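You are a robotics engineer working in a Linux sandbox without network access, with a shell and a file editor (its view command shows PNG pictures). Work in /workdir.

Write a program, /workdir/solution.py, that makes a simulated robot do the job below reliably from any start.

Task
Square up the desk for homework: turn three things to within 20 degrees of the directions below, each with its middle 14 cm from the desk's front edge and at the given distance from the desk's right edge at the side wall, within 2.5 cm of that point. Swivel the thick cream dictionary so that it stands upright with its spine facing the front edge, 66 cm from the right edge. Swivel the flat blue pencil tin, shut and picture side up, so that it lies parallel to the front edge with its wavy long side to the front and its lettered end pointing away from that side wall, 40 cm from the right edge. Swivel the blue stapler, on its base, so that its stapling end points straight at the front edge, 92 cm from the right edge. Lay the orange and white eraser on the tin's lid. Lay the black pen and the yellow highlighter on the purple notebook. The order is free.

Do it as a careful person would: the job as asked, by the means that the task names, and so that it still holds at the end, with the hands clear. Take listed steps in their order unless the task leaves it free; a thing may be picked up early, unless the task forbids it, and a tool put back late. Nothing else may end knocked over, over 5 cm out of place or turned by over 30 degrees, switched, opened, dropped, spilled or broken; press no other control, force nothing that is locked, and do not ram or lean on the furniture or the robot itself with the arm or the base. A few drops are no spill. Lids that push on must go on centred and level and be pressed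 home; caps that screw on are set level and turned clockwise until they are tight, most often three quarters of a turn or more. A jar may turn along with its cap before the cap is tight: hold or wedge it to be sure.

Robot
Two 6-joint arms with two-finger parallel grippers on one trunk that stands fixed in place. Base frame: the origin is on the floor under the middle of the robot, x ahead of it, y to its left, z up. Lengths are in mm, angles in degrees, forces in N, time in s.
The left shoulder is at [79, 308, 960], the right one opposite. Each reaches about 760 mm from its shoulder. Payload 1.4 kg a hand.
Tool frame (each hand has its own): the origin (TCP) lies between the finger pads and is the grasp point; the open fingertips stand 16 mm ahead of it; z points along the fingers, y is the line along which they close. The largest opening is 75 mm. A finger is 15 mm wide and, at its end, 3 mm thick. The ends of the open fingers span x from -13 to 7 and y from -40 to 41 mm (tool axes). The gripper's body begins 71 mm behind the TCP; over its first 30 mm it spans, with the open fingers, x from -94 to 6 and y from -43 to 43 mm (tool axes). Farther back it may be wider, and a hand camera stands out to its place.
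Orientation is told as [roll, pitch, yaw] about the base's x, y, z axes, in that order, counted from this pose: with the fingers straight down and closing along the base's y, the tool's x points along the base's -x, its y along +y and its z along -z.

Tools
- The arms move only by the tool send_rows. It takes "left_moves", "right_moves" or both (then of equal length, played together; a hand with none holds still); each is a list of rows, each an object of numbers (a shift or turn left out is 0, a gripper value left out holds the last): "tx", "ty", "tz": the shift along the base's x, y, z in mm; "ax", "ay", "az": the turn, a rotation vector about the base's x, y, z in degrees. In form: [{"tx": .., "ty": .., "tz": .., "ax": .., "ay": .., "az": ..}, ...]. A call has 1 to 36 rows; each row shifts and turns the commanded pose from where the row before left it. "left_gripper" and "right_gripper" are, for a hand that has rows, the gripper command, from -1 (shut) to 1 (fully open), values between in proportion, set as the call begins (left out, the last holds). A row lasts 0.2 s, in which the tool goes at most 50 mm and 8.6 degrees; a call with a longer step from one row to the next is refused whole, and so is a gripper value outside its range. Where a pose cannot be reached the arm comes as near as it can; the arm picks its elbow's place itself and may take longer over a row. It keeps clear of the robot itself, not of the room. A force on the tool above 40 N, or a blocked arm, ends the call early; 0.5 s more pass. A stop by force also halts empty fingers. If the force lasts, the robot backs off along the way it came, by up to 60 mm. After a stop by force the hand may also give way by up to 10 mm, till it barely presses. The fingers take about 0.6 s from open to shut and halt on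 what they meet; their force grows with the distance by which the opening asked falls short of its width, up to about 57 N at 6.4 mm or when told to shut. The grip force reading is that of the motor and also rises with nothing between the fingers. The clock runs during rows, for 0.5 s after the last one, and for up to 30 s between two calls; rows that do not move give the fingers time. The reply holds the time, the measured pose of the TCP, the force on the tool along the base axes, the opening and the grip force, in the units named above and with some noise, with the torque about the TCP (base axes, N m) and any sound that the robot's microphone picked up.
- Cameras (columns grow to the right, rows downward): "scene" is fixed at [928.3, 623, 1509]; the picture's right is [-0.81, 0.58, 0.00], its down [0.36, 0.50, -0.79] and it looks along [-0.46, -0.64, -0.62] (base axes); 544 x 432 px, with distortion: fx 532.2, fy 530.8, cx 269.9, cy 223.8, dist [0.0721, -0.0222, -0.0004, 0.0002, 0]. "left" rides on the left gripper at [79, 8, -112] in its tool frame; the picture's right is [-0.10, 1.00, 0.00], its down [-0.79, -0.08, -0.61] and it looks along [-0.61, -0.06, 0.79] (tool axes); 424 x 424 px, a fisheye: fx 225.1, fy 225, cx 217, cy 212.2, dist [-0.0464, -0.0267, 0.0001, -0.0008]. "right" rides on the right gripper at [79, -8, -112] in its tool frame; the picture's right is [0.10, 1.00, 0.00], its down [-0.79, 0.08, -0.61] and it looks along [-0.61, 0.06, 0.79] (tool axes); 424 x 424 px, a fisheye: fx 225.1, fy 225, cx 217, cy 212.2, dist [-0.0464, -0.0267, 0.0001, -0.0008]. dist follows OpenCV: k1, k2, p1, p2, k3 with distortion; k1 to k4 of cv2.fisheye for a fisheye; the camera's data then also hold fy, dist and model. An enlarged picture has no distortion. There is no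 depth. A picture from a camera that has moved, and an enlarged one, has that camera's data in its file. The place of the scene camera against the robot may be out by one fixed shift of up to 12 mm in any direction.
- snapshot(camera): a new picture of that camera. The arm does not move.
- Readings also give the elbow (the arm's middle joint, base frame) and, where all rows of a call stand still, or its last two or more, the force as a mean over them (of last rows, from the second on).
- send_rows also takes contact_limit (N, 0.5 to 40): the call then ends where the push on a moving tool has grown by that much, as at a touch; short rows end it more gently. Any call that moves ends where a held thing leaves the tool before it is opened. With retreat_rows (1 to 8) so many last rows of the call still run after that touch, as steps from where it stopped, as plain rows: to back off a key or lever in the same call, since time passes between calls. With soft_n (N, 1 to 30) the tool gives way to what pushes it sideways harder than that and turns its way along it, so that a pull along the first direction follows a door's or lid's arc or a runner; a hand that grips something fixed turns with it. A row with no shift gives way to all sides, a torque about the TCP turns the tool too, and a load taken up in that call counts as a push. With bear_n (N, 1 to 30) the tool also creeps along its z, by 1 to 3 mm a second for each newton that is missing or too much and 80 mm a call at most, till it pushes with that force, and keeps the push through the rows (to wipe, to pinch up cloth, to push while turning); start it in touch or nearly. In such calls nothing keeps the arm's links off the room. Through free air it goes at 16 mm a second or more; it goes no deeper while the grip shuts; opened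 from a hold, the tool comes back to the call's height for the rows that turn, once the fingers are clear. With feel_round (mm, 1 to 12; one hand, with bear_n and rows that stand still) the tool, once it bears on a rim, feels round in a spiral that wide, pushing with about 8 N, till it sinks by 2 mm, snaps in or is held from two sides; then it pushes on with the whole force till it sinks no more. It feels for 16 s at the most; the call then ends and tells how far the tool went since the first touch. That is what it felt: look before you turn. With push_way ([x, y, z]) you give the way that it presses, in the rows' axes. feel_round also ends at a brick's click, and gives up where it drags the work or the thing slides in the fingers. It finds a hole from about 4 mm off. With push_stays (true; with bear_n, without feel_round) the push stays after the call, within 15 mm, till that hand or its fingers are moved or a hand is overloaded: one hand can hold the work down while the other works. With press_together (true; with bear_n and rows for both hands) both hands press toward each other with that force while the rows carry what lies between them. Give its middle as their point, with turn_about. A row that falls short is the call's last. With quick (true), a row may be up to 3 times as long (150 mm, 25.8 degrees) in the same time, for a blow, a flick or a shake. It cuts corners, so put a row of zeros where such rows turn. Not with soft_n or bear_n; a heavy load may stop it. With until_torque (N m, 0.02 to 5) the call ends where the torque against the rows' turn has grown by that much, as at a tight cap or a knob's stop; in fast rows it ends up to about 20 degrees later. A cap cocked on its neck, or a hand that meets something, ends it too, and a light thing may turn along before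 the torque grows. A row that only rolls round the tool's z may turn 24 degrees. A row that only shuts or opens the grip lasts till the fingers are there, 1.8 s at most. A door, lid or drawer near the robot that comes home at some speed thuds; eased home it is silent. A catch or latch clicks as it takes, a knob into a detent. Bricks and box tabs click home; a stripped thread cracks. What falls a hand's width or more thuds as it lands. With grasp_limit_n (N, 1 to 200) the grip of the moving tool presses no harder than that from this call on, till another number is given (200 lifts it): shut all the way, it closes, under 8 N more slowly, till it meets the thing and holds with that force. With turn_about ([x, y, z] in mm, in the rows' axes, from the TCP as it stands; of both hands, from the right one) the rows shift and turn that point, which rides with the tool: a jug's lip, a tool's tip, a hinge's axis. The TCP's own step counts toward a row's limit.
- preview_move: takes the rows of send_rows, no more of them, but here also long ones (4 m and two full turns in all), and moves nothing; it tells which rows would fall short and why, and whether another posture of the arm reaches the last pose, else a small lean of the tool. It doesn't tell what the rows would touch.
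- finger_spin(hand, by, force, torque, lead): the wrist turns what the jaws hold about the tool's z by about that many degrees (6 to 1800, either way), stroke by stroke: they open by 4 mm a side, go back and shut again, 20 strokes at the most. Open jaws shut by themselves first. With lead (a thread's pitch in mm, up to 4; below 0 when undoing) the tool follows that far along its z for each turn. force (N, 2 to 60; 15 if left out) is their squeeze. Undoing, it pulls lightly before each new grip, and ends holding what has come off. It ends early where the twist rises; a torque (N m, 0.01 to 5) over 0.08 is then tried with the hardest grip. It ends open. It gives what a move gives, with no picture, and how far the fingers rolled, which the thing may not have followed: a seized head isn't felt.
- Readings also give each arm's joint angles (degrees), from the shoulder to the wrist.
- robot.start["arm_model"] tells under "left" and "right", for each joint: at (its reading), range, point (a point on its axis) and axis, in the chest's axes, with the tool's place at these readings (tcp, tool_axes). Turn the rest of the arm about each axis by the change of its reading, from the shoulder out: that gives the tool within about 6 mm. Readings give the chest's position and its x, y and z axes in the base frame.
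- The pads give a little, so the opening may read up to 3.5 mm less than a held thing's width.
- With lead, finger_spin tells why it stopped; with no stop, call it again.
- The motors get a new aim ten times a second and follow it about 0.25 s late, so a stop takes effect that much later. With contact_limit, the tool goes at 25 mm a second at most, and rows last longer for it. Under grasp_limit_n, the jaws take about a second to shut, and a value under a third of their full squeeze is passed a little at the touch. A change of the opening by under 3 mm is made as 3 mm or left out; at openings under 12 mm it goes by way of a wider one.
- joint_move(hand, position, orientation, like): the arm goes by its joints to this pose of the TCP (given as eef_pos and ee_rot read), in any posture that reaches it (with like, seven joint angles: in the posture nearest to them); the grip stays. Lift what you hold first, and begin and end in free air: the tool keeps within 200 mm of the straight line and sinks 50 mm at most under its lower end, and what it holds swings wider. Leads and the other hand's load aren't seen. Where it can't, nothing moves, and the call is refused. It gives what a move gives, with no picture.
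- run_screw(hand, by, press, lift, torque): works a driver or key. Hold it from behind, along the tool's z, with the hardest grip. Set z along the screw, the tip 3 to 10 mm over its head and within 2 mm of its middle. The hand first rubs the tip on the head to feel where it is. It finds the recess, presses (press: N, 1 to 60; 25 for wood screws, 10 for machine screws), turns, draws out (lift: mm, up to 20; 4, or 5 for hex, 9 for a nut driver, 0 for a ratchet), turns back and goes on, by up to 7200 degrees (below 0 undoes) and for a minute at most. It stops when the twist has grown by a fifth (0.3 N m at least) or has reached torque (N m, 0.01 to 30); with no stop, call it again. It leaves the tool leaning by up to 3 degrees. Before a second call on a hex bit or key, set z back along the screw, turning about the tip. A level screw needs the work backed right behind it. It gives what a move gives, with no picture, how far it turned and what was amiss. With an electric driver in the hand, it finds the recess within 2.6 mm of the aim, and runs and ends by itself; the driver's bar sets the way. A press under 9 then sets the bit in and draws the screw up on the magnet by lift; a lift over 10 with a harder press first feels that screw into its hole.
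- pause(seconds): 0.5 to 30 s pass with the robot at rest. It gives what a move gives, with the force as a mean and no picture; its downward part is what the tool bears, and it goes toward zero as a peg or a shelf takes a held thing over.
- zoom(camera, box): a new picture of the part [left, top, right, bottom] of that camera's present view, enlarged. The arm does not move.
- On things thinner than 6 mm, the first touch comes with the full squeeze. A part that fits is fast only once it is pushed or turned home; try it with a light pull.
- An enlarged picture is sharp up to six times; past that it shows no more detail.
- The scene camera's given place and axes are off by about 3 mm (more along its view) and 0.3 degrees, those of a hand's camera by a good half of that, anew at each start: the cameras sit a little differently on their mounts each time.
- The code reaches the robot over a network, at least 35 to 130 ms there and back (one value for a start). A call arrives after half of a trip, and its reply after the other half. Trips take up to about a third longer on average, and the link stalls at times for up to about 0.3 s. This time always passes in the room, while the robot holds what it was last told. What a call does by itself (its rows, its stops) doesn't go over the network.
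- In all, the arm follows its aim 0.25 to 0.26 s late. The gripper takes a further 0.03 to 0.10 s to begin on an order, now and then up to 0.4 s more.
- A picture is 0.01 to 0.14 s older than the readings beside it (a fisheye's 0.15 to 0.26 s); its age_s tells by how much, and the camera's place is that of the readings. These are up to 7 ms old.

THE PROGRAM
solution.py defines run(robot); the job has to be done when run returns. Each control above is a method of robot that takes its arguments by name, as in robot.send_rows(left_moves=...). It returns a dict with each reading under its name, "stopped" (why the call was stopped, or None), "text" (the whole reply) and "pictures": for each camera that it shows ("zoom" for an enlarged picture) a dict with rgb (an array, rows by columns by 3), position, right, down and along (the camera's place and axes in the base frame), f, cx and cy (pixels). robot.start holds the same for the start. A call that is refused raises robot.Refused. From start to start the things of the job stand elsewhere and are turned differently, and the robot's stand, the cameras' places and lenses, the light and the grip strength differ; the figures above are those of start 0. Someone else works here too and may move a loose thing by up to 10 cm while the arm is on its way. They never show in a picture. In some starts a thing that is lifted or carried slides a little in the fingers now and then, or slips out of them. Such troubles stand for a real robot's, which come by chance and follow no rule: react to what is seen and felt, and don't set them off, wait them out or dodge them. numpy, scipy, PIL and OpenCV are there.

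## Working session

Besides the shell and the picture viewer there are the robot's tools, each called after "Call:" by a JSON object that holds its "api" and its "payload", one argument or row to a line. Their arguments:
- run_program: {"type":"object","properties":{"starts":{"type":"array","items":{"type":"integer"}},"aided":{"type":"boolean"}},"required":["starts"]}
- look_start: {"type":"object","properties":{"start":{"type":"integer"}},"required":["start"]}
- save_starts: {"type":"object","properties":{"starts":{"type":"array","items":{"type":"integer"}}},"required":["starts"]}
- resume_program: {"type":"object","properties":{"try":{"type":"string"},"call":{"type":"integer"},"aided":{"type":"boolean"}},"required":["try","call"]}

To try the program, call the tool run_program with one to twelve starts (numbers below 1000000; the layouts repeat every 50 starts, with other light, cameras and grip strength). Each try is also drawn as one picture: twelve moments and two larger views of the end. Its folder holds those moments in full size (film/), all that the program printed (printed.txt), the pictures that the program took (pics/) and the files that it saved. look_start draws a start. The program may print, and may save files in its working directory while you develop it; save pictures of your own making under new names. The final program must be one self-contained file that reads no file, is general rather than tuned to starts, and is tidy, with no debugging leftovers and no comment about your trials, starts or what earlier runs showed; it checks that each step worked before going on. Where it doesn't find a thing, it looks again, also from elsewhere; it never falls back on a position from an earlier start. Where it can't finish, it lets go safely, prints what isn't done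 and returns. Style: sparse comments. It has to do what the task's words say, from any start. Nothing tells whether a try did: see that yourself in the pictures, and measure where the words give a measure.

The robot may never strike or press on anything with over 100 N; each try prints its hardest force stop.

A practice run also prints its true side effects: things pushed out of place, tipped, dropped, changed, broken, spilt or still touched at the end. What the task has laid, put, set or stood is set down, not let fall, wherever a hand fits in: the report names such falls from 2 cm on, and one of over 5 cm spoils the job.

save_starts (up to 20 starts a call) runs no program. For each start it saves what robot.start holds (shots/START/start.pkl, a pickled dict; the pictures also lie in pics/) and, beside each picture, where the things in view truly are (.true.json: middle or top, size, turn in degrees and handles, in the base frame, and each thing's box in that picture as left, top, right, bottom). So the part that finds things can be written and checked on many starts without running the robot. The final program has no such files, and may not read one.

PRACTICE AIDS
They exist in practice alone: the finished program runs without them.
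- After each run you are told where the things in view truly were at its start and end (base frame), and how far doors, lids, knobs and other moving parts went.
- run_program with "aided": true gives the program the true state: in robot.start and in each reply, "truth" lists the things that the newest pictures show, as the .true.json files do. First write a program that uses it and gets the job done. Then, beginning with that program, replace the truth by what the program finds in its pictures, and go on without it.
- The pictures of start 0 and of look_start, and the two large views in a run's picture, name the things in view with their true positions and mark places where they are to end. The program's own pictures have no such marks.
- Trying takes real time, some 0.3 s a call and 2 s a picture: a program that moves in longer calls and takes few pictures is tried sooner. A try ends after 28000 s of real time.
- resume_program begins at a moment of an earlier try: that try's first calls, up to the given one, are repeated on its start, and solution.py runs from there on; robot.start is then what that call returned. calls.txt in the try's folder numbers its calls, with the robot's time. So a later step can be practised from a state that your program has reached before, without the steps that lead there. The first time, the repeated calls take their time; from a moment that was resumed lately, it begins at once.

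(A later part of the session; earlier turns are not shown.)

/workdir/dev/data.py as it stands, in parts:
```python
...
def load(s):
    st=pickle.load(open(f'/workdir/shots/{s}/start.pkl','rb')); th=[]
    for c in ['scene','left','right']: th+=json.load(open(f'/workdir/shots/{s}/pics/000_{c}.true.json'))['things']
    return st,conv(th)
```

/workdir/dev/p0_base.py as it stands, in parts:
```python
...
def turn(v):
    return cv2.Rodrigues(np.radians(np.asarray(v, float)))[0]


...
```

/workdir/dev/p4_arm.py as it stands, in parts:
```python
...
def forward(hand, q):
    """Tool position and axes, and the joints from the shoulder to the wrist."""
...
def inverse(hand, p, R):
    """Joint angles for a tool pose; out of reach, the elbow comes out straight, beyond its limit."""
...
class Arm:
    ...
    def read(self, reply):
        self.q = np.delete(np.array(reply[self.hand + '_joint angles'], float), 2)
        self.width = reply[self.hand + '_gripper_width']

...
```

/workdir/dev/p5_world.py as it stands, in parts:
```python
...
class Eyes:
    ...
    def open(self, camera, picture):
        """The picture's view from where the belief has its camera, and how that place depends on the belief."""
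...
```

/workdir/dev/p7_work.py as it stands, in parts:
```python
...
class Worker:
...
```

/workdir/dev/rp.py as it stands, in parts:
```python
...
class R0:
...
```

```bash
cd /workdir/dev; cat > t27.py <<'E'
from rp import *
log,views=pickle.load(open(sys.argv[1]+'/log.pkl','rb')); h=sys.argv[2]; a,b=map(int,sys.argv[3:5])
w=Worker(R0(log[0][2])); arm=w.arms[h]; p,R=arm.aim
for i,(n,kw,r) in enumerate(log[:b+1]):
    if n=='send_rows' and h+'_moves' in kw:
        for m in kw[h+'_moves']: p=p+[m['tx'],m['ty'],m['tz']]; R=turn([m['ax'],m['ay'],m['az']])@R
        arm.read(r)
        if r['stopped']: p,R=forward(h,arm.q)[:2]
        if i>=a: print(i,'aimq',inverse(h,p,R),'q',arm.q,'d',arm.q-inverse(h,p,R),'dp',forward(h,arm.q)[0]-p,r[h+'_joint angles'][2],[l for l in r['text'].split('\n') if 'short' in l or 'reach' in l])
E
python3 t27.py ../runs/012_start62 right 105 119;  python3 t27.py ../runs/012_start54 left 84 92
```

```text
105 aimq [ 11.   56.1  49.3  48.8 114.9  48.2] q [ 11.2  55.4  49.4  49.2 114.1  47.8] d [ 0.2 -0.7  0.1  0.4 -0.8 -0.4] dp [-1.6  3.5  5.1] 0.0 []
107 aimq [ 10.3  73.2  26.2  56.2 114.2  47. ] q [ 10.5  72.4  26.8  55.8 114.1  47.1] d [ 0.2 -0.8  0.6 -0.4 -0.1  0.1] dp [1.2 2.8 5.5] 0.0 []
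109 aimq [ 10.2  75.   26.   58.3 113.8  46.9] q [ 10.4  74.3  27.   57.3 113.7  47.1] d [ 0.2 -0.7  1.  -1.  -0.1  0.2] dp [1.8 3.  2.7] 0.0 []
110 aimq [ 10.3  73.9  26.   58.6 114.7  46.8] q [ 10.4  74.4  24.4  59.5 114.3  47. ] d [ 0.1  0.5 -1.6  0.9 -0.4  0.2] dp [0.9 2.4 2.6] 0.0 []
111 aimq [ 10.3  73.7  26.   57.2 113.6  47.5] q [ 10.4  74.4  25.9  57.3 113.9  47.1] d [ 0.1  0.7 -0.1  0.1  0.3 -0.4] dp [-2.2 -0.2 -6.3] 0.0 []
112 aimq [ 10.3  72.1  30.1  50.5 113.9  46.9] q [ 10.4  73.5  29.3  51.5 113.9  47. ] d [ 0.1  1.4 -0.8  1.   0.   0.1] dp [ -4.5   0.  -11.1] 0.0 []
113 aimq [ 10.3  72.2  31.7  48.8 113.9  47.3] q [ 10.4  72.9  32.   49.  114.   47. ] d [ 0.1  0.7  0.3  0.2  0.1 -0.3] dp [-4.1 -0.4 -9.2] 0.0 []
115 aimq [ 10.3  72.2  31.7  48.8 113.9  47.3] q [ 10.4  72.   33.3  48.  114.   47. ] d [ 0.1 -0.2  1.6 -0.8  0.1 -0.3] dp [-3.  -0.2 -6.2] 0.0 []
116 aimq [ 14.9  71.7  32.9  78.4 121.7 102. ] q [ 14.6  70.7  34.2  77.7 122.3 101.4] d [-0.3 -1.   1.3 -0.7  0.6 -0.6] dp [ 0.7 -4.5  3.6] 0.0 []
117 aimq [ 15.2  67.3  40.2  74.6 121.7 102.2] q [ 15.   66.8  41.6  73.8 122.2 101.8] d [-0.2 -0.5  1.4 -0.8  0.5 -0.4] dp [-1.2 -3.3 -1.2] 0.0 []
118 aimq [ 15.2  67.3  40.2  74.6 121.7 102.2] q [ 15.   66.8  41.1  74.2 122.2 101.8] d [-0.2 -0.5  0.9 -0.4  0.5 -0.4] dp [-0.6 -3.1  0.9] 0.0 []
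119 aimq [ 15.   66.4  34.7  79.1 122.3 101.9] q [ 14.9  66.2  35.1  78.8 122.2 101.8] d [-0.1 -0.2  0.4 -0.3 -0.1 -0.1] dp [-0.2 -0.4 -0.1] 0.0 []
84 aimq [-21.7  53.3  50.5  39.1  59.1 -36.2] q [-22.   52.6  50.7  39.6  59.5 -36. ] d [-0.3 -0.7  0.2  0.5  0.4  0.2] dp [-2.8  3.   4.4] 0.0 []
86 aimq [-21.   60.3  47.3  34.3  58.9 -34.3] q [-21.1  59.5  47.9  34.2  59.4 -34.6] d [-0.1 -0.8  0.6 -0.1  0.5 -0.3] dp [-1.2  2.4  4.3] 0.0 []
88 aimq [-21.6  58.9  48.6  35.2  58.6 -35.3] q [-21.5  59.4  49.1  35.1  59.  -35.1] d [ 0.1  0.5  0.5 -0.1  0.4  0.2] dp [-2.1 -1.4 -8.1] 0.0 []
89 aimq [-21.2  60.2  46.9  34.   59.4 -34.6] q [-21.2  59.2  47.4  34.1  59.2 -34.6] d [-0.  -1.   0.5  0.1 -0.2 -0. ] dp [-0.7 -0.5  7.6] 0.0 []
90 aimq [-21.7  60.4  48.4  35.   58.6 -35.5] q [-21.5  59.7  48.   35.   58.8 -35.4] d [ 0.2 -0.7 -0.4 -0.   0.2  0.1] dp [ 2.9 -0.3  9. ] 0.0 []
91 aimq [-21.2  61.3  51.9  29.4  59.5 -34.6] q [-21.2  61.   51.   30.1  59.4 -34.9] d [ 0.  -0.3 -0.9  0.7 -0.1 -0.3] dp [1.7 0.4 6.9] 0.0 []
92 aimq [-21.6  64.4  55.7  22.4  58.8 -35. ] q [-21.4  63.5  55.4  22.8  59.2 -34.9] d [ 0.2 -0.9 -0.3  0.4  0.4  0.1] dp [ 2.6  0.4 10.3] 0.0 []
```

```bash
cd /workdir/dev; cat build.sh; wc -l p*.py; cat p0_base.py p1_shapes.py
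```

```text
#!/bin/sh
cd /workdir/dev; cat p0_base.py p1_shapes.py p2_view.py p3_find.py p4_arm.py p5_world.py p6_plan.py p7_work.py > ../solution.py
[ "$1" = final ] || cat devtail.py >> ../solution.py
   85 p0_base.py
   86 p1_shapes.py
  209 p2_view.py
  173 p3_find.py
  178 p4_arm.py
  258 p5_world.py
  286 p6_plan.py
  241 p7_work.py
 1516 total
"""Square up the desk: swivel the dictionary, tin and stapler into place and lay the small things on top."""
from collections import namedtuple
from contextlib import suppress
from itertools import chain

import cv2
import numpy as np
from scipy.sparse.csgraph import shortest_path
from scipy.spatial import ConvexHull
from scipy.spatial.transform import Rotation

DESK_Z = 780.0
UP = np.array([0.0, 0.0, 1.0])
DOWN = np.diag([-1.0, 1.0, -1.0])


# ---------------------------------------------------------------- geometry

def turn(v):
    return cv2.Rodrigues(np.radians(np.asarray(v, float)))[0]


def turn_of(R):
    return Rotation.from_matrix(R).as_rotvec(degrees=True)


def about_z(a):
    c, s = np.cos(np.radians(a)), np.sin(np.radians(a))
    o = np.zeros_like(c)
    return np.stack([c, -s, o, s, c, o, o, o, o + 1], -1).reshape(*o.shape, 3, 3)


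def wrap(a, period=360.0):
    return (a + period / 2) % period - period / 2


def unit(v):
    return v / (np.linalg.norm(v, axis=-1, keepdims=True) + 1e-9)


def box(x0, x1, y0, y1, z0, z1):
    return np.array([(x, y, z) for x in (x0, x1) for y in (y0, y1) for z in (z0, z1)], float)


def rod(half, radius, sides):
    a = (np.arange(sides) + 0.5) * 2 * np.pi / sides
    r = radius / np.cos(np.pi / sides)
    return np.array([(x, r * np.sin(t), radius - r * np.cos(t)) for x in (-half, half) for t in a])


def flat(outline, z):
    return np.c_[np.array(outline, float), np.full(len(outline), float(z))]


def placed(points, pose, z=0.0):
    return points @ about_z(pose[2]).T + [pose[0], pose[1], DESK_Z + z]


def relative(points, pose, z=0.0):
    return (points - np.array([pose[0], pose[1], DESK_Z + z])) @ about_z(pose[2])


def faces(points):
    return np.unique(ConvexHull(points).equations.round(4), axis=0)


def along_edges(starts, ends, step):
    """Points about step apart on the given segments, with their directions."""
    length = np.linalg.norm(ends - starts, axis=1)
    total = np.cumsum(length)
    n = max(2, int(total[-1] / step))
    s = (np.arange(n) + 0.5) * total[-1] / n
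    i = np.searchsorted(total, s)
    way = unit(ends - starts)[i]
    return ends[i] - way * (total[i] - s)[:, None], way


def blocked(eye, points, planes, grow=0.0):
    """Which of the lines from eye to the points pass through a convex body."""
    n, room = planes[:, :3], grow - planes[:, 3] - planes[:, :3] @ eye
    rate = (points - eye) @ n.T
    t = room / np.where(np.abs(rate) < 1e-9, 1e-9, rate)
    enter = np.where(rate < 0, t, 0.0).max(-1)
    leave = np.where(rate >= 0, t, 1.0).min(-1)
    return np.maximum(enter, 0.0) < np.minimum(leave, 1.0)


# ---------------------------------------------------------------- what things look like
# Each shape has its middle at the origin, its length along x and its foot at z = 0.
# The dictionary's spine, the tin's lettering and the stapler's mouth are at -x.
# The eraser is centred on its orange sleeve, with room for the bare end on either side.

TIN_LID = [(-115, -12), (-112, -20), (-105, -26), (-98, -28.5), (-87, -30), (-76, -30), (-64, -27.3), (-53, -26.7),
           (-42, -28), (-18, -34), (-10, -34), (15, -31.3), (51, -32.5), (71, -30.5), (86, -27.3), (93, -23.5),
           (103, -11), (112, 4), (115, 14), (112.5, 23), (106, 29.5), (99, 32), (76, 34), (-82, 34), (-92, 30.7),
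           (-98, 26.5), (-106, 13.5), (-113, -3)]
COVER = [(-105, -71), (-102, -74), (102, -74), (105, -71), (105, 71), (102, 74), (-102, 74), (-105, 71)]
SOLE = [(x * a, y * b) for x, y in ((75, 10), (72, 16), (66, 19)) for a in (-1, 1) for b in (-1, 1)]
# Sections of the stapler's arched blue shell: x, half width, height of the middle, half thickness.
SHELL = np.array([(-69, 7.3, 50.4, 3), (-62.7, 14.6, 50.4, 5.4), (-35, 16.6, 51.2, 7), (0, 16.9, 48.4, 7.1),
                  (35, 16.7, 42, 6.9), (65.2, 16, 35.2, 5.5), (70.2, 10.2, 34.3, 5)])
PROFILE = [(0.5, -1), (1.02, -0.5), (0.93, 0.85), (0.3, 1)]


def shell(sections):
    return np.array([(x, side * w * a, z + h * b) for x, w, z, h in sections for a, b in PROFILE for side in (-1, 1)])


class Shape:
    def __init__(self, cue, size, skin, level, solid=True, ends=360, unbent=None):
        self.cue, self.size, self.skin, self.level, self.solid, self.ends = cue, size, skin, level, solid, ends
        self.body = box(-size[0] / 2, size[0] / 2, -size[1] / 2, size[1] / 2, 0, size[2])
        self.planes = faces(self.body)
        self.unbent = skin if unbent is None else unbent

    def contour(self, eye, step):
        """Points and directions (anticlockwise from above) of the coloured part's rim, as seen from eye."""
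        ring = self.skin
        if self.solid:
            shadow = (self.unbent[:, :2] - eye[:2]) / np.maximum(eye[2] - self.unbent[:, 2:], 1.0)
            ring = ring[cv2.convexHull(shadow.astype(np.float32), returnPoints=False)[:, 0]]
        return along_edges(ring, np.roll(ring, -1, 0), step)


class SleeveShape(Shape):
    def contour(self, eye, step):
        starts, ends = self.skin.copy(), np.roll(self.skin, -1, 0)
        near = (starts[:, 1] == ends[:, 1]) & (eye[1] / starts[:, 1] > 1)
        starts[near, 2] = ends[near, 2] = 1.5
        return along_edges(starts, ends, step * 0.6)


class BookShape(Shape):
    def contour(self, eye, step):
        low, top = self.skin, self.skin + UP * self.size[2]
        side = np.roll(low, -1, 0) - low
        seen = np.einsum('ij,ij->i', np.cross(side, UP), eye - low) > 0
        rim = seen | (eye[2] > top[0, 2])
        upright = seen != np.roll(seen, 1)
        upright |= seen & (np.abs(low[:, 1]) > 25)
        starts = np.r_[low[seen], top[rim], low[upright]]
        ends = np.r_[(low + side)[seen], (top + side)[rim], top[upright]]
        return along_edges(starts, ends, step * 1.5)


class DeskShape(Shape):
    def contour(self, eye, step):
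        return along_edges(np.array([[0.0, 1300, 0]]), np.zeros((1, 3)), step * 1.5)


SHAPES = {
    'desk': DeskShape('any', (1, 1, 1), np.zeros((1, 3)), 0),
    'book': BookShape('any', (150, 52, 215),
                      flat([(-69.5, -26), (75, -26), (75, 26), (-69.5, 26), (-74.5, 10), (-74.5, -10)], 0), 215),
    'notebook': Shape('purple', (210, 152, 13), flat(COVER, 13), 13, solid=False, ends=180),
    'tin': Shape('blue', (230, 68, 25), flat(TIN_LID, 23), 24, solid=False),
    'stapler': Shape('blue', (150, 38, 59), shell(SHELL), 44, unbent=shell(SHELL * [1, 1, 0, 1] + [0, 0, 46, 0])),
    'sole': Shape('dark', (150, 38, 8), np.r_[flat(SOLE, 0), flat(SOLE, 7)], 7),
    'highlighter': Shape('yellow', (120, 17, 17), rod(60, 8.5, 8), 9, ends=180),
    'eraser': SleeveShape('orange', (84, 22, 12), flat([(-18, -11), (18, -11), (18, 11), (-18, 11)], 12), 9, ends=180),
    'pen': Shape('dark', (142, 11, 10), rod(58, 5, 12), 5, ends=180),
}

# The gripper in its tool frame. A finger is given outward from its pad.
FINGER = np.array([(-4, 0, 17), (3, 0, 17), (-4, 4, 17), (3, 4, 17), (7, 0, 0), (2, 0, -58), (2, 31, -58),
                   (-50, 0, -70), (-50, 38, -70), (-20, 0, 0)], float)
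PALM = box(-94, 3, -66, 66, -200, -60)


def gripper_planes(width):
    return [faces((FINGER + [0, width / 2, 0]) * [1, side, 1]) for side in (-1, 1)] + [faces(PALM)]
```

```bash
cd /workdir/dev; cat p2_view.py p3_find.py
```

```text
# ---------------------------------------------------------------- pictures

def white_balance(rgb):
    px = rgb.reshape(-1, 3).astype(np.float32)
    px = px[px.mean(1) > np.percentile(px.mean(1), 55)]
    return 1 / np.median(px / px.mean(1, keepdims=True), axis=0)


class View:
    """A picture with its camera. tool: the gripper's pose in that camera's frame; screens: balls that hide things."""

    def __init__(self, picture, gain, tool=None, width=75.0):
        self.rgb = picture['rgb'].astype(np.float32) * gain.astype(np.float32)
        self.size = np.array(self.rgb.shape[1::-1])
        self.f = np.array([picture['f'], picture.get('fy', picture['f'])])
        self.c = np.array([picture['cx'], picture['cy']])
        self.model, self.dist = picture.get('model'), picture.get('dist')
        u, _, v = np.linalg.svd(np.stack([picture['right'], picture['down'], picture['along']], 1))
        self.pos, self.R = np.array(picture['position'], float), u @ v
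        self.tool = tool
        self.gripper = gripper_planes(width) if tool else []
        self.screens = np.zeros((0, 4))
        self.maps = {}

    def pixels(self, q):
        if self.model == 'fisheye':
            r = np.hypot(q[..., 0], q[..., 1]) + 1e-9
            t = np.minimum(np.arctan2(r, q[..., 2]), 1.3)
            n = q[..., :2] * (t * np.polyval([*self.dist[::-1], 1], t * t) / r)[..., None]
        else:
            n = q[..., :2] / np.maximum(q[..., 2:], 1.0)
            if self.model:
                k1, k2, p1, p2, k3 = self.dist
                x, y = n[..., 0], n[..., 1]
                r2 = np.minimum(x * x + y * y, 1.5)
                n = n * np.polyval([k3, k2, k1, 1], r2)[..., None] + np.stack(
                    [2 * p1 * x * y + p2 * (r2 + 2 * x * x), p1 * (r2 + 2 * y * y) + 2 * p2 * x * y], -1)
        return n * self.f + self.c

    def project(self, points):
        return self.pixels((points - self.pos) @ self.R)

    def shows(self, points, uv=None):
        uv = self.project(points) if uv is None else uv
        ok = ((uv > 3) & (uv < self.size - 4)).all(-1)
        if self.model == 'fisheye':
            ok &= np.linalg.norm(uv - self.c, axis=-1) < 216
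        if len(self.screens):
            rays, to = unit(points - self.pos), self.screens[:, :3] - self.pos
            far = np.linalg.norm(to, axis=1)
            ok &= (rays @ to.T < np.sqrt(np.maximum(far ** 2 - self.screens[:, 3] ** 2, 0))).all(-1)
        if self.tool:
            at, axes = self.tool
            eye, points = -at @ axes, ((points - self.pos) @ self.R - at) @ axes
            for planes in self.gripper:
                ok &= ~blocked(eye, points, planes, 2.5)
        return ok

    def cue(self, name):
        """Channels that rise inside a thing of that colour and are level on anything grey."""
        if name not in self.maps:
            r, g, b = np.moveaxis(cv2.GaussianBlur(self.rgb, (0, 0), 0.7), -1, 0)
            self.maps[name] = {
                'light': lambda: np.maximum(np.maximum(r, g), b) + 12,
                'yellow': lambda: np.minimum(r, g) - b,
                'orange': lambda: r - (g + b) / 2,
                'purple': lambda: (r + b) / 2 - g,
                'blue': lambda: np.maximum(b - r, 0.7 * (r - g)),
                'dark': lambda: -self.cue('light'),
                'any': lambda: np.stack([(r + g + b) / 3, r + g - 2 * b], -1),
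            }[name]()
        return self.maps[name]

    def likeness(self, name):
        """0 to 1: how much each pixel has that colour."""
        key = name + '?'
        if key not in self.maps:
            r, g, b = np.moveaxis(cv2.GaussianBlur(self.rgb, (0, 0), 0.8), -1, 0) / self.cue('light')
            self.maps[key] = {
                'yellow': lambda: ramp(np.minimum(r, g) - b, 0.2, 0.4) * ramp(g - r, -0.25, -0.12),
                'orange': lambda: ramp(r - b, 0.3, 0.48) * ramp(r - g, 0.18, 0.3) * ramp(g - b, 0.03, 0.14),
                'purple': lambda: ramp(np.minimum(r, b) - g, 0.04, 0.13) * ramp(b - r, -0.05, 0.05),
                'blue': lambda: ramp(b - r, 0.3, 0.45) * ramp(g - r, -0.05, 0.05),
                'cream': lambda: ramp(r + g - 2 * b, 0.08, 0.2) * ramp(b - g, -0.4, -0.3) * ramp(g - r, -0.25, -0.15),
                'gaudy': lambda: ramp(np.maximum(b - r, r - g), 0.25, 0.42),
            }[name]()
        return self.maps[key]


def ramp(v, low, high):
    return np.clip((v - low) / (high - low), 0, 1).astype(np.float32)


def sample(image, uv):
    uv = np.asarray(uv, np.float32)
    if uv.ndim == 2:
        return sample(image, uv[None])[0]
    return cv2.remap(image, uv[..., 0], uv[..., 1], cv2.INTER_LINEAR, borderMode=cv2.BORDER_REPLICATE)


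def find_edges(view, cue, uv, normals, reach):
    """How far along each normal the picture's edge lies, and how distinct it is (0 to 1)."""
    t = np.arange(-reach - 2, reach + 3, dtype=float)
    tangents = normals[:, ::-1] * [1, -1]
    line = uv[:, None] + t[None, :, None] * normals[:, None]
    image = view.cue(cue)
    profile = sum(sample(image, line + k * tangents[:, None]) for k in (-1.3, 0, 1.3)) / 3
    light = sample(view.cue('light'), line)
    light = np.maximum(light[:, :-2], light[:, 2:])
    fall = profile[:, :-2] - profile[:, 2:]
    fall = np.linalg.norm(fall, axis=-1) * 1.8 if cue == 'any' else np.maximum(fall, 0)
    strength = fall / light
    mid = fall[:, 1:-1]
    score = np.where((mid >= fall[:, :-2]) & (mid >= fall[:, 2:]), np.sqrt(strength[:, 1:-1]), 0)
    if reach > 4 and cue not in ('any', 'dark'):
        like = sample(view.likeness('gaudy' if cue == 'blue' else cue), np.concatenate(
            [line[:, 2:-2] + k * normals[:, None] for k in (-2.5, 3, 7)]))
        inside, outside, beyond = np.split(like, 3)
        score = score * (0.1 + inside) * (1.1 - np.maximum(outside, beyond))
    score = score * np.exp(-(t[2:-2] / reach) ** 2)
    rows, i = np.arange(len(uv)), score.argmax(1)
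    a, b, c = (fall[rows, i + k] for k in range(3))
    offset = t[i + 2] + np.clip((a - c) / np.minimum(2 * (a - 2 * b + c), -1e-6), -0.6, 0.6)
    return offset, ramp(strength[rows, i + 1], 0.035, 0.11) * (score[rows, i] > 0)


class Mark:
    """A thing as one picture sees it."""

    def __init__(self, name, pose, z=0.0):
        self.name, self.shape, self.pose, self.z = name, SHAPES[name], np.array(pose, float), z
        self.count, self.seen, self.support = 0, 0.0, 0.0

    def worth(self):
        return self.support * (1 + self.seen)

    def covers(self, points, inset=0.0):
        return (np.abs(relative(points, self.pose)[..., :2]) < self.shape.body[-1, :2] - inset).all(-1)

    def hides(self, view, points, grow=2.0):
        if self.name == 'desk':
            return np.zeros(points.shape[:-1], bool)
        return blocked(relative(view.pos, self.pose, self.z), relative(points, self.pose, self.z),
                       self.shape.planes, grow)

    def measure(self, view, others, reach):
        eye = relative(view.pos, self.pose, self.z)
        points, ways = self.shape.contour(eye, 2.0)
        world = placed(points, self.pose, self.z)
        uv = view.project(world)
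        run = np.cumsum(np.minimum(np.linalg.norm(np.diff(uv, axis=0, prepend=uv[:1]), axis=1), 4.0)) // 4
        keep = np.diff(run, prepend=-1) > 0
        points, ways, world, uv = points[keep], ways[keep], world[keep], uv[keep]
        ok = view.shows(world, uv)
        for other in others:
            if other is not self and (other.z + other.shape.size[2] > self.z + self.shape.level + 1):
                ok &= ~other.hides(view, world)
        self.count, self.seen, self.support = int(ok.sum()), ok.mean(), 0.0
        if self.count < 6:
            return None
        step = view.project(placed(points + ways, self.pose, self.z))[ok] - uv[ok]
        normals = unit(step)[:, ::-1] * [-1, 1]
        offset, weight = find_edges(view, self.shape.cue, uv[ok], normals, reach)
        self.support = float(np.mean(weight * np.exp(-(offset / 2.2) ** 2)))
        return points[ok], uv[ok] + offset[:, None] * normals, normals, weight


def fit(view, marks, prior, reaches, bystanders=(), start=None):
    """Move the camera and the marks until their contours lie on the picture's edges.
    The unknowns are the camera's shift and turn, then x, y and yaw of each mark; prior is their covariance.
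    Returns their change and their new covariance."""
    pos, R, poses = view.pos, view.R, [m.pose.copy() for m in marks]
    stiffness = np.linalg.inv(prior)

    def apply(x):
        view.pos, view.R = pos + x[:3], turn(x[3:6]) @ R
        for k, m in enumerate(marks):
            m.pose = poses[k] + x[6 + 3 * k:9 + 3 * k]

    x, H = np.zeros(len(prior)) if start is None else start, stiffness
    apply(x)
    for reach in reaches:
        found = [m.measure(view, [*marks, *bystanders], reach) for m in marks]
        for scale in (0.6, 0.35, 0.25):
            H, g = stiffness.copy(), -stiffness @ x
            for k, (m, edges) in enumerate(zip(marks, found)):
                if edges is None:
                    continue
                points, target, normals, weight = edges
                world = placed(points, m.pose, m.z)
                uv = view.project(world)
                slope = np.stack([((view.project(world + 0.1 * e) - uv) * normals).sum(1) * 10 for e in np.eye(3)], 1)
                spin = np.radians(np.cross(world - view.pos, slope))
                swivel = np.radians(np.cross(world - [*m.pose[:2], 0], slope))[:, 2:]
                J = np.c_[-slope, -spin, slope[:, :2], swivel]
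                miss = ((target - uv) * normals).sum(1)
                noise = 0.6 ** 2 + (0.5 * np.linalg.norm(slope, axis=1)) ** 2
                w = weight / (1 + miss ** 2 / (noise + (scale * reach) ** 2)) ** 2
                w = w / (noise + (0.15 * reach) ** 2) / (1 + len(w) / 40)
                i = np.r_[0:6, 6 + 3 * k:9 + 3 * k]
                H[np.ix_(i, i)] += (J.T * w) @ J
                g[i] += J.T @ (w * miss)
            x = x + np.linalg.solve(H, g)
            apply(x)
    for m in marks:
        m.measure(view, [*marks, *bystanders], 4)
    return x, np.linalg.inv(H)


# ---------------------------------------------------------------- finding things

def height_of(base):
    return base.shape.size[2] if base else 0


def peaks(score, count, floor, apart):
    score, found = score.copy(), []
    while len(found) < count and score.max() > floor:
        i, j = np.unravel_index(score.argmax(), score.shape)
        found.append((i, j))
        score[max(0, i - apart):i + apart + 1, max(0, j - apart):j + apart + 1] = floor
    return found


def guesses(view, name, area, base, marks):
    """Poses on the desk, or on base, at which the picture has a patch of the thing's colour and outline."""
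    shape = SHAPES[name]
    res = 2.0 if shape.size[1] < 30 else 4.0
    x, y = np.meshgrid(np.arange(area[0], area[1], res), np.arange(area[2], area[3], res), indexing='ij')
    points = np.stack([x, y, np.full(x.shape, DESK_Z + shape.level + height_of(base))], -1)
    uv = view.project(points)
    ok = view.shows(points, uv)
    for m in marks:
        ok &= m.covers(points, 8) if m is base else ~m.hides(view, points, 7 if name == 'pen' else 2)
    if ok.sum() < 50:
        return []
    if name == 'pen':
        light = sample(view.cue('light'), uv)
        like = ramp(1 - light / cv2.morphologyEx(light, cv2.MORPH_CLOSE, np.ones((13, 13))), 0.12, 0.35)
    elif name == 'book':
        like = sample(view.likeness('cream'), uv) * sample(view.cue('light'), uv)
        top = np.sort(like[ok])[-min(150, ok.sum())] + 1
        like = ramp(like, 0.65 * top, 0.9 * top)
    elif shape.cue == 'blue':
        blue = sample(view.cue('blue'), uv) / sample(view.cue('light'), uv)
        like = ramp(cv2.morphologyEx(blue, cv2.MORPH_TOPHAT, np.ones((25, 25))), 0.08, 0.22)
    else:
        like = sample(view.likeness(shape.cue), uv)
    outline = shape.skin[:, :2]
    if shape.solid:
        outline = cv2.convexHull(outline.astype(np.float32))[:, 0]
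    half = int((np.abs(outline).max() + 25) / res)
    hit, spill = ((2 * like - 0.8) * ok).astype(np.float32), (like * ok).astype(np.float32)
    scores, yaws = [], np.arange(0, 180, 12 if name == 'eraser' else 5)
    for yaw in yaws:
        inside = np.zeros((2 * half + 1,) * 2, np.uint8)
        corners = (outline @ about_z(yaw)[:2, :2].T / res + half)[:, ::-1]
        cv2.fillPoly(inside, [np.round(corners * 16).astype(np.int32)], 1, shift=4)
        ring = cv2.dilate(inside, np.ones((9, 9))) - cv2.dilate(inside, np.ones((3, 3)))
        scores.append(cv2.filter2D(hit, -1, inside / inside.sum(), borderType=cv2.BORDER_CONSTANT)
                      - cv2.filter2D(spill, -1, ring / ring.sum(), borderType=cv2.BORDER_CONSTANT))
    scores = np.array(scores)
    best = scores.max(0)
    return [np.array([area[0] + i * res, area[2] + j * res, yaws[scores[:, i, j].argmax()]])
            for i, j in peaks(best, 4, max(0.12, 0.4 * best.max()), int(20 / res))]


def patch(view, mark, others, x, y, z):
    """Colours and visibility on a grid of points in the thing's own frame."""
    points = placed(np.stack(np.meshgrid(x, y, z, indexing='ij'), -1).reshape(-1, 3).astype(float), mark.pose, mark.z)
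    uv = view.project(points)
    ok = view.shows(points, uv)
    for other in others:
        if other.name != mark.name and other.z + other.shape.size[2] > mark.z + min(z) + 3:
            ok &= ~other.hides(view, points)
    return sample(view.rgb, uv), ok


def spine_gap(view, mark, others, end):
    """How clearly the book's top has, at that end, the dark gap between pages and spine."""
    rgb, ok = patch(view, mark, others, end * np.arange(56, 80, 0.5), np.linspace(-12, 12, 5), [215])
    light = rgb.mean(1).reshape(-1, 5)
    gap = cv2.morphologyEx(light, cv2.MORPH_BLACKHAT, np.ones((21, 1))) / (np.median(light) + 5)
    return float(ramp(np.median(gap.max(0)), 0.05, 0.25)) if ok.all() else np.nan


def title(view, mark, others):
    """Positive if the cover in view has lettering just where it should, or none where it should not."""
    eye = relative(view.pos, mark.pose)
    side = np.sign(eye[1])
    squareness = (abs(eye[1]) - 26) / np.linalg.norm(eye - [0, 0, 130])
    rgb, ok = patch(view, mark, others, np.linspace(-45, 45, 31), [26 * side], np.arange(80, 190, 2.0))
    if squareness < 0.15 or ok.mean() < 0.6:
        return 0.0
    light = rgb.mean(1).reshape(31, -1)
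    paper = cv2.morphologyEx(light, cv2.MORPH_CLOSE, np.ones((1, 15)))
    ink = np.percentile((1 - light / (paper + 5)).ravel()[ok], 93)
    return -side * (2 * ramp(ink, 0.1, 0.22) - 1) * min(1.0, 3 * squareness)


def facing(view, mark, others):
    """Evidence that the thing points the way its pose says; it is lower if the thing is end for end."""
    if mark.name == 'tin':
        total = 0.0
        for side in (1, -1):
            rgb, ok = patch(view, mark, others, side * np.linspace(0, 80, 17), side * np.linspace(-27, -12, 5), [24])
            turquoise = ramp((rgb[:, 1] - rgb[:, 0]) / (rgb.max(1) + 12), 0.05, 0.2)
            total += side * np.mean((2 * turquoise - 1) * ok)
        return total + 3 * mark.support
    if mark.name == 'book':
        gaps = [spine_gap(view, mark, others, end) for end in (-1, 1)]
        return title(view, mark, others) + np.nan_to_num(gaps[0] - gaps[1])
    if mark.name == 'stapler':
        sole = Mark('sole', mark.pose, mark.z)
        sole.measure(view, others, 5)
        return 4 * sole.support + 3 * mark.support
    return 0.0


def lies_free(view, mark, others):
    """Whether a dark streak has the same ground on both sides, unlike the dark side of another thing."""
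    sides = [patch(view, mark, others, np.linspace(-50, 50, 15), [y], [5]) for y in (-13, 13)]
    tints = [np.median((rgb / (rgb.mean(1, keepdims=True) + 12))[ok], axis=0) for rgb, ok in sides if ok.sum() > 3]
    return len(tints) == 2 and np.abs(tints[0] - tints[1]).max() < 0.12


def spot(view, name, area, base, marks, hint):
    """Matches for a thing in this part of the picture, each with how sure its direction is.
    hint is a yaw that is thought likely, and how sure that is."""
    shape, pos, R, found = SHAPES[name], view.pos, view.R, []
    for pose in guesses(view, name, area, base, marks):
        scale = view.f[0] / np.linalg.norm(placed(np.zeros(3), pose) - view.pos)
        reaches, ways = [max(3, int(r * scale)) for r in (14, 10, 7, 4, 2)], []
        for yaw in pose[2] + np.arange(0, shape.ends, 180):
            mark = Mark(name, [*pose[:2], yaw], height_of(base))
            fit(view, [mark], np.diag([1e-4] * 6 + [12, 12, 8]) ** 2, reaches, marks)
            view.pos, view.R = pos, R
            ways.append((facing(view, mark, marks) + hint[1] * np.cos(np.radians(yaw - hint[0])) / 2, mark))
        ways.sort(key=lambda way: -way[0])
        liking, mark = ways[0]
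        if mark.support > 0.68 and mark.count >= 14 and mark.seen > 0.4 and (name != 'pen' or lies_free(view, mark, marks)):
            found.append((mark, min(liking - ways[-1][0], 3.0)))
    return found


def plain_grid(view, pose, xs, ys):
    """Log colours on a grid in the frame of pose, and where it shows nothing colourful."""
    points = placed(np.stack(np.meshgrid(xs, ys, [0.0], indexing='ij'), -1)[:, :, 0], pose)
    uv = view.project(points)
    log = np.log(sample(view.rgb, uv) + 12)
    plain = view.shows(points, uv) & (np.ptp(log, axis=-1) < 0.4)
    return log, cv2.erode(plain.astype(np.uint8), np.ones((11, 11))) > 0


def front_edge(views):
    """A pose on the desk's front edge: of the long lines that the views share, the one next to the desk's top."""
    xs, yaws = np.arange(180, 560, 2.0), np.arange(-6, 6.1, 0.5)
    cover = np.zeros((len(yaws), len(xs) - 3))
    for k, yaw in enumerate(yaws):
        for view in views:
            log, plain = plain_grid(view, (0, 0, yaw), xs, np.arange(-550, 550, 3.0))
            smooth = cv2.blur(log, (11, 2))
            step = ramp(np.linalg.norm(smooth[3:] - smooth[:-3], axis=-1), 0.04, 0.16) * plain[1:-2]
            cover[k] += step.sum(1) / np.maximum(plain[1:-2].sum(1), 170)
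    cover = cv2.blur(cover, (3, 1))
    k, i = max(peaks(cover, 3, 0.85 * cover.max(), 12), key=lambda line: line[1])
    return about_z(yaws[k]) @ [xs[i + 1], 0, yaws[k]]


def wall_line(view, front):
    """How distinct the thin seam between the desk's top and the side wall is, and the corner that it gives."""
    ys, best = np.arange(-900, -200, 1.0), (-1.0, front)
    for pose in front + np.outer([-0.5, 0, 0.5], UP):
        log, plain = plain_grid(view, pose, np.arange(5, 340, 2.0), ys)
        light = cv2.blur(log.mean(-1), (2, 9))
        ridge = np.maximum(cv2.morphologyEx(light, cv2.MORPH_TOPHAT, np.ones((1, 11))),
                           cv2.morphologyEx(light, cv2.MORPH_BLACKHAT, np.ones((1, 11))))
        seam = (ramp(cv2.dilate(ridge, np.ones((1, 3))), 0.02, 0.09) * plain).sum(0) / np.maximum(plain.sum(0), 100)
        best = max(best, (seam.max(), front + about_z(pose[2]) @ [0, ys[seam.argmax()] - 2, 0]), key=lambda b: b[0])
    return best
```

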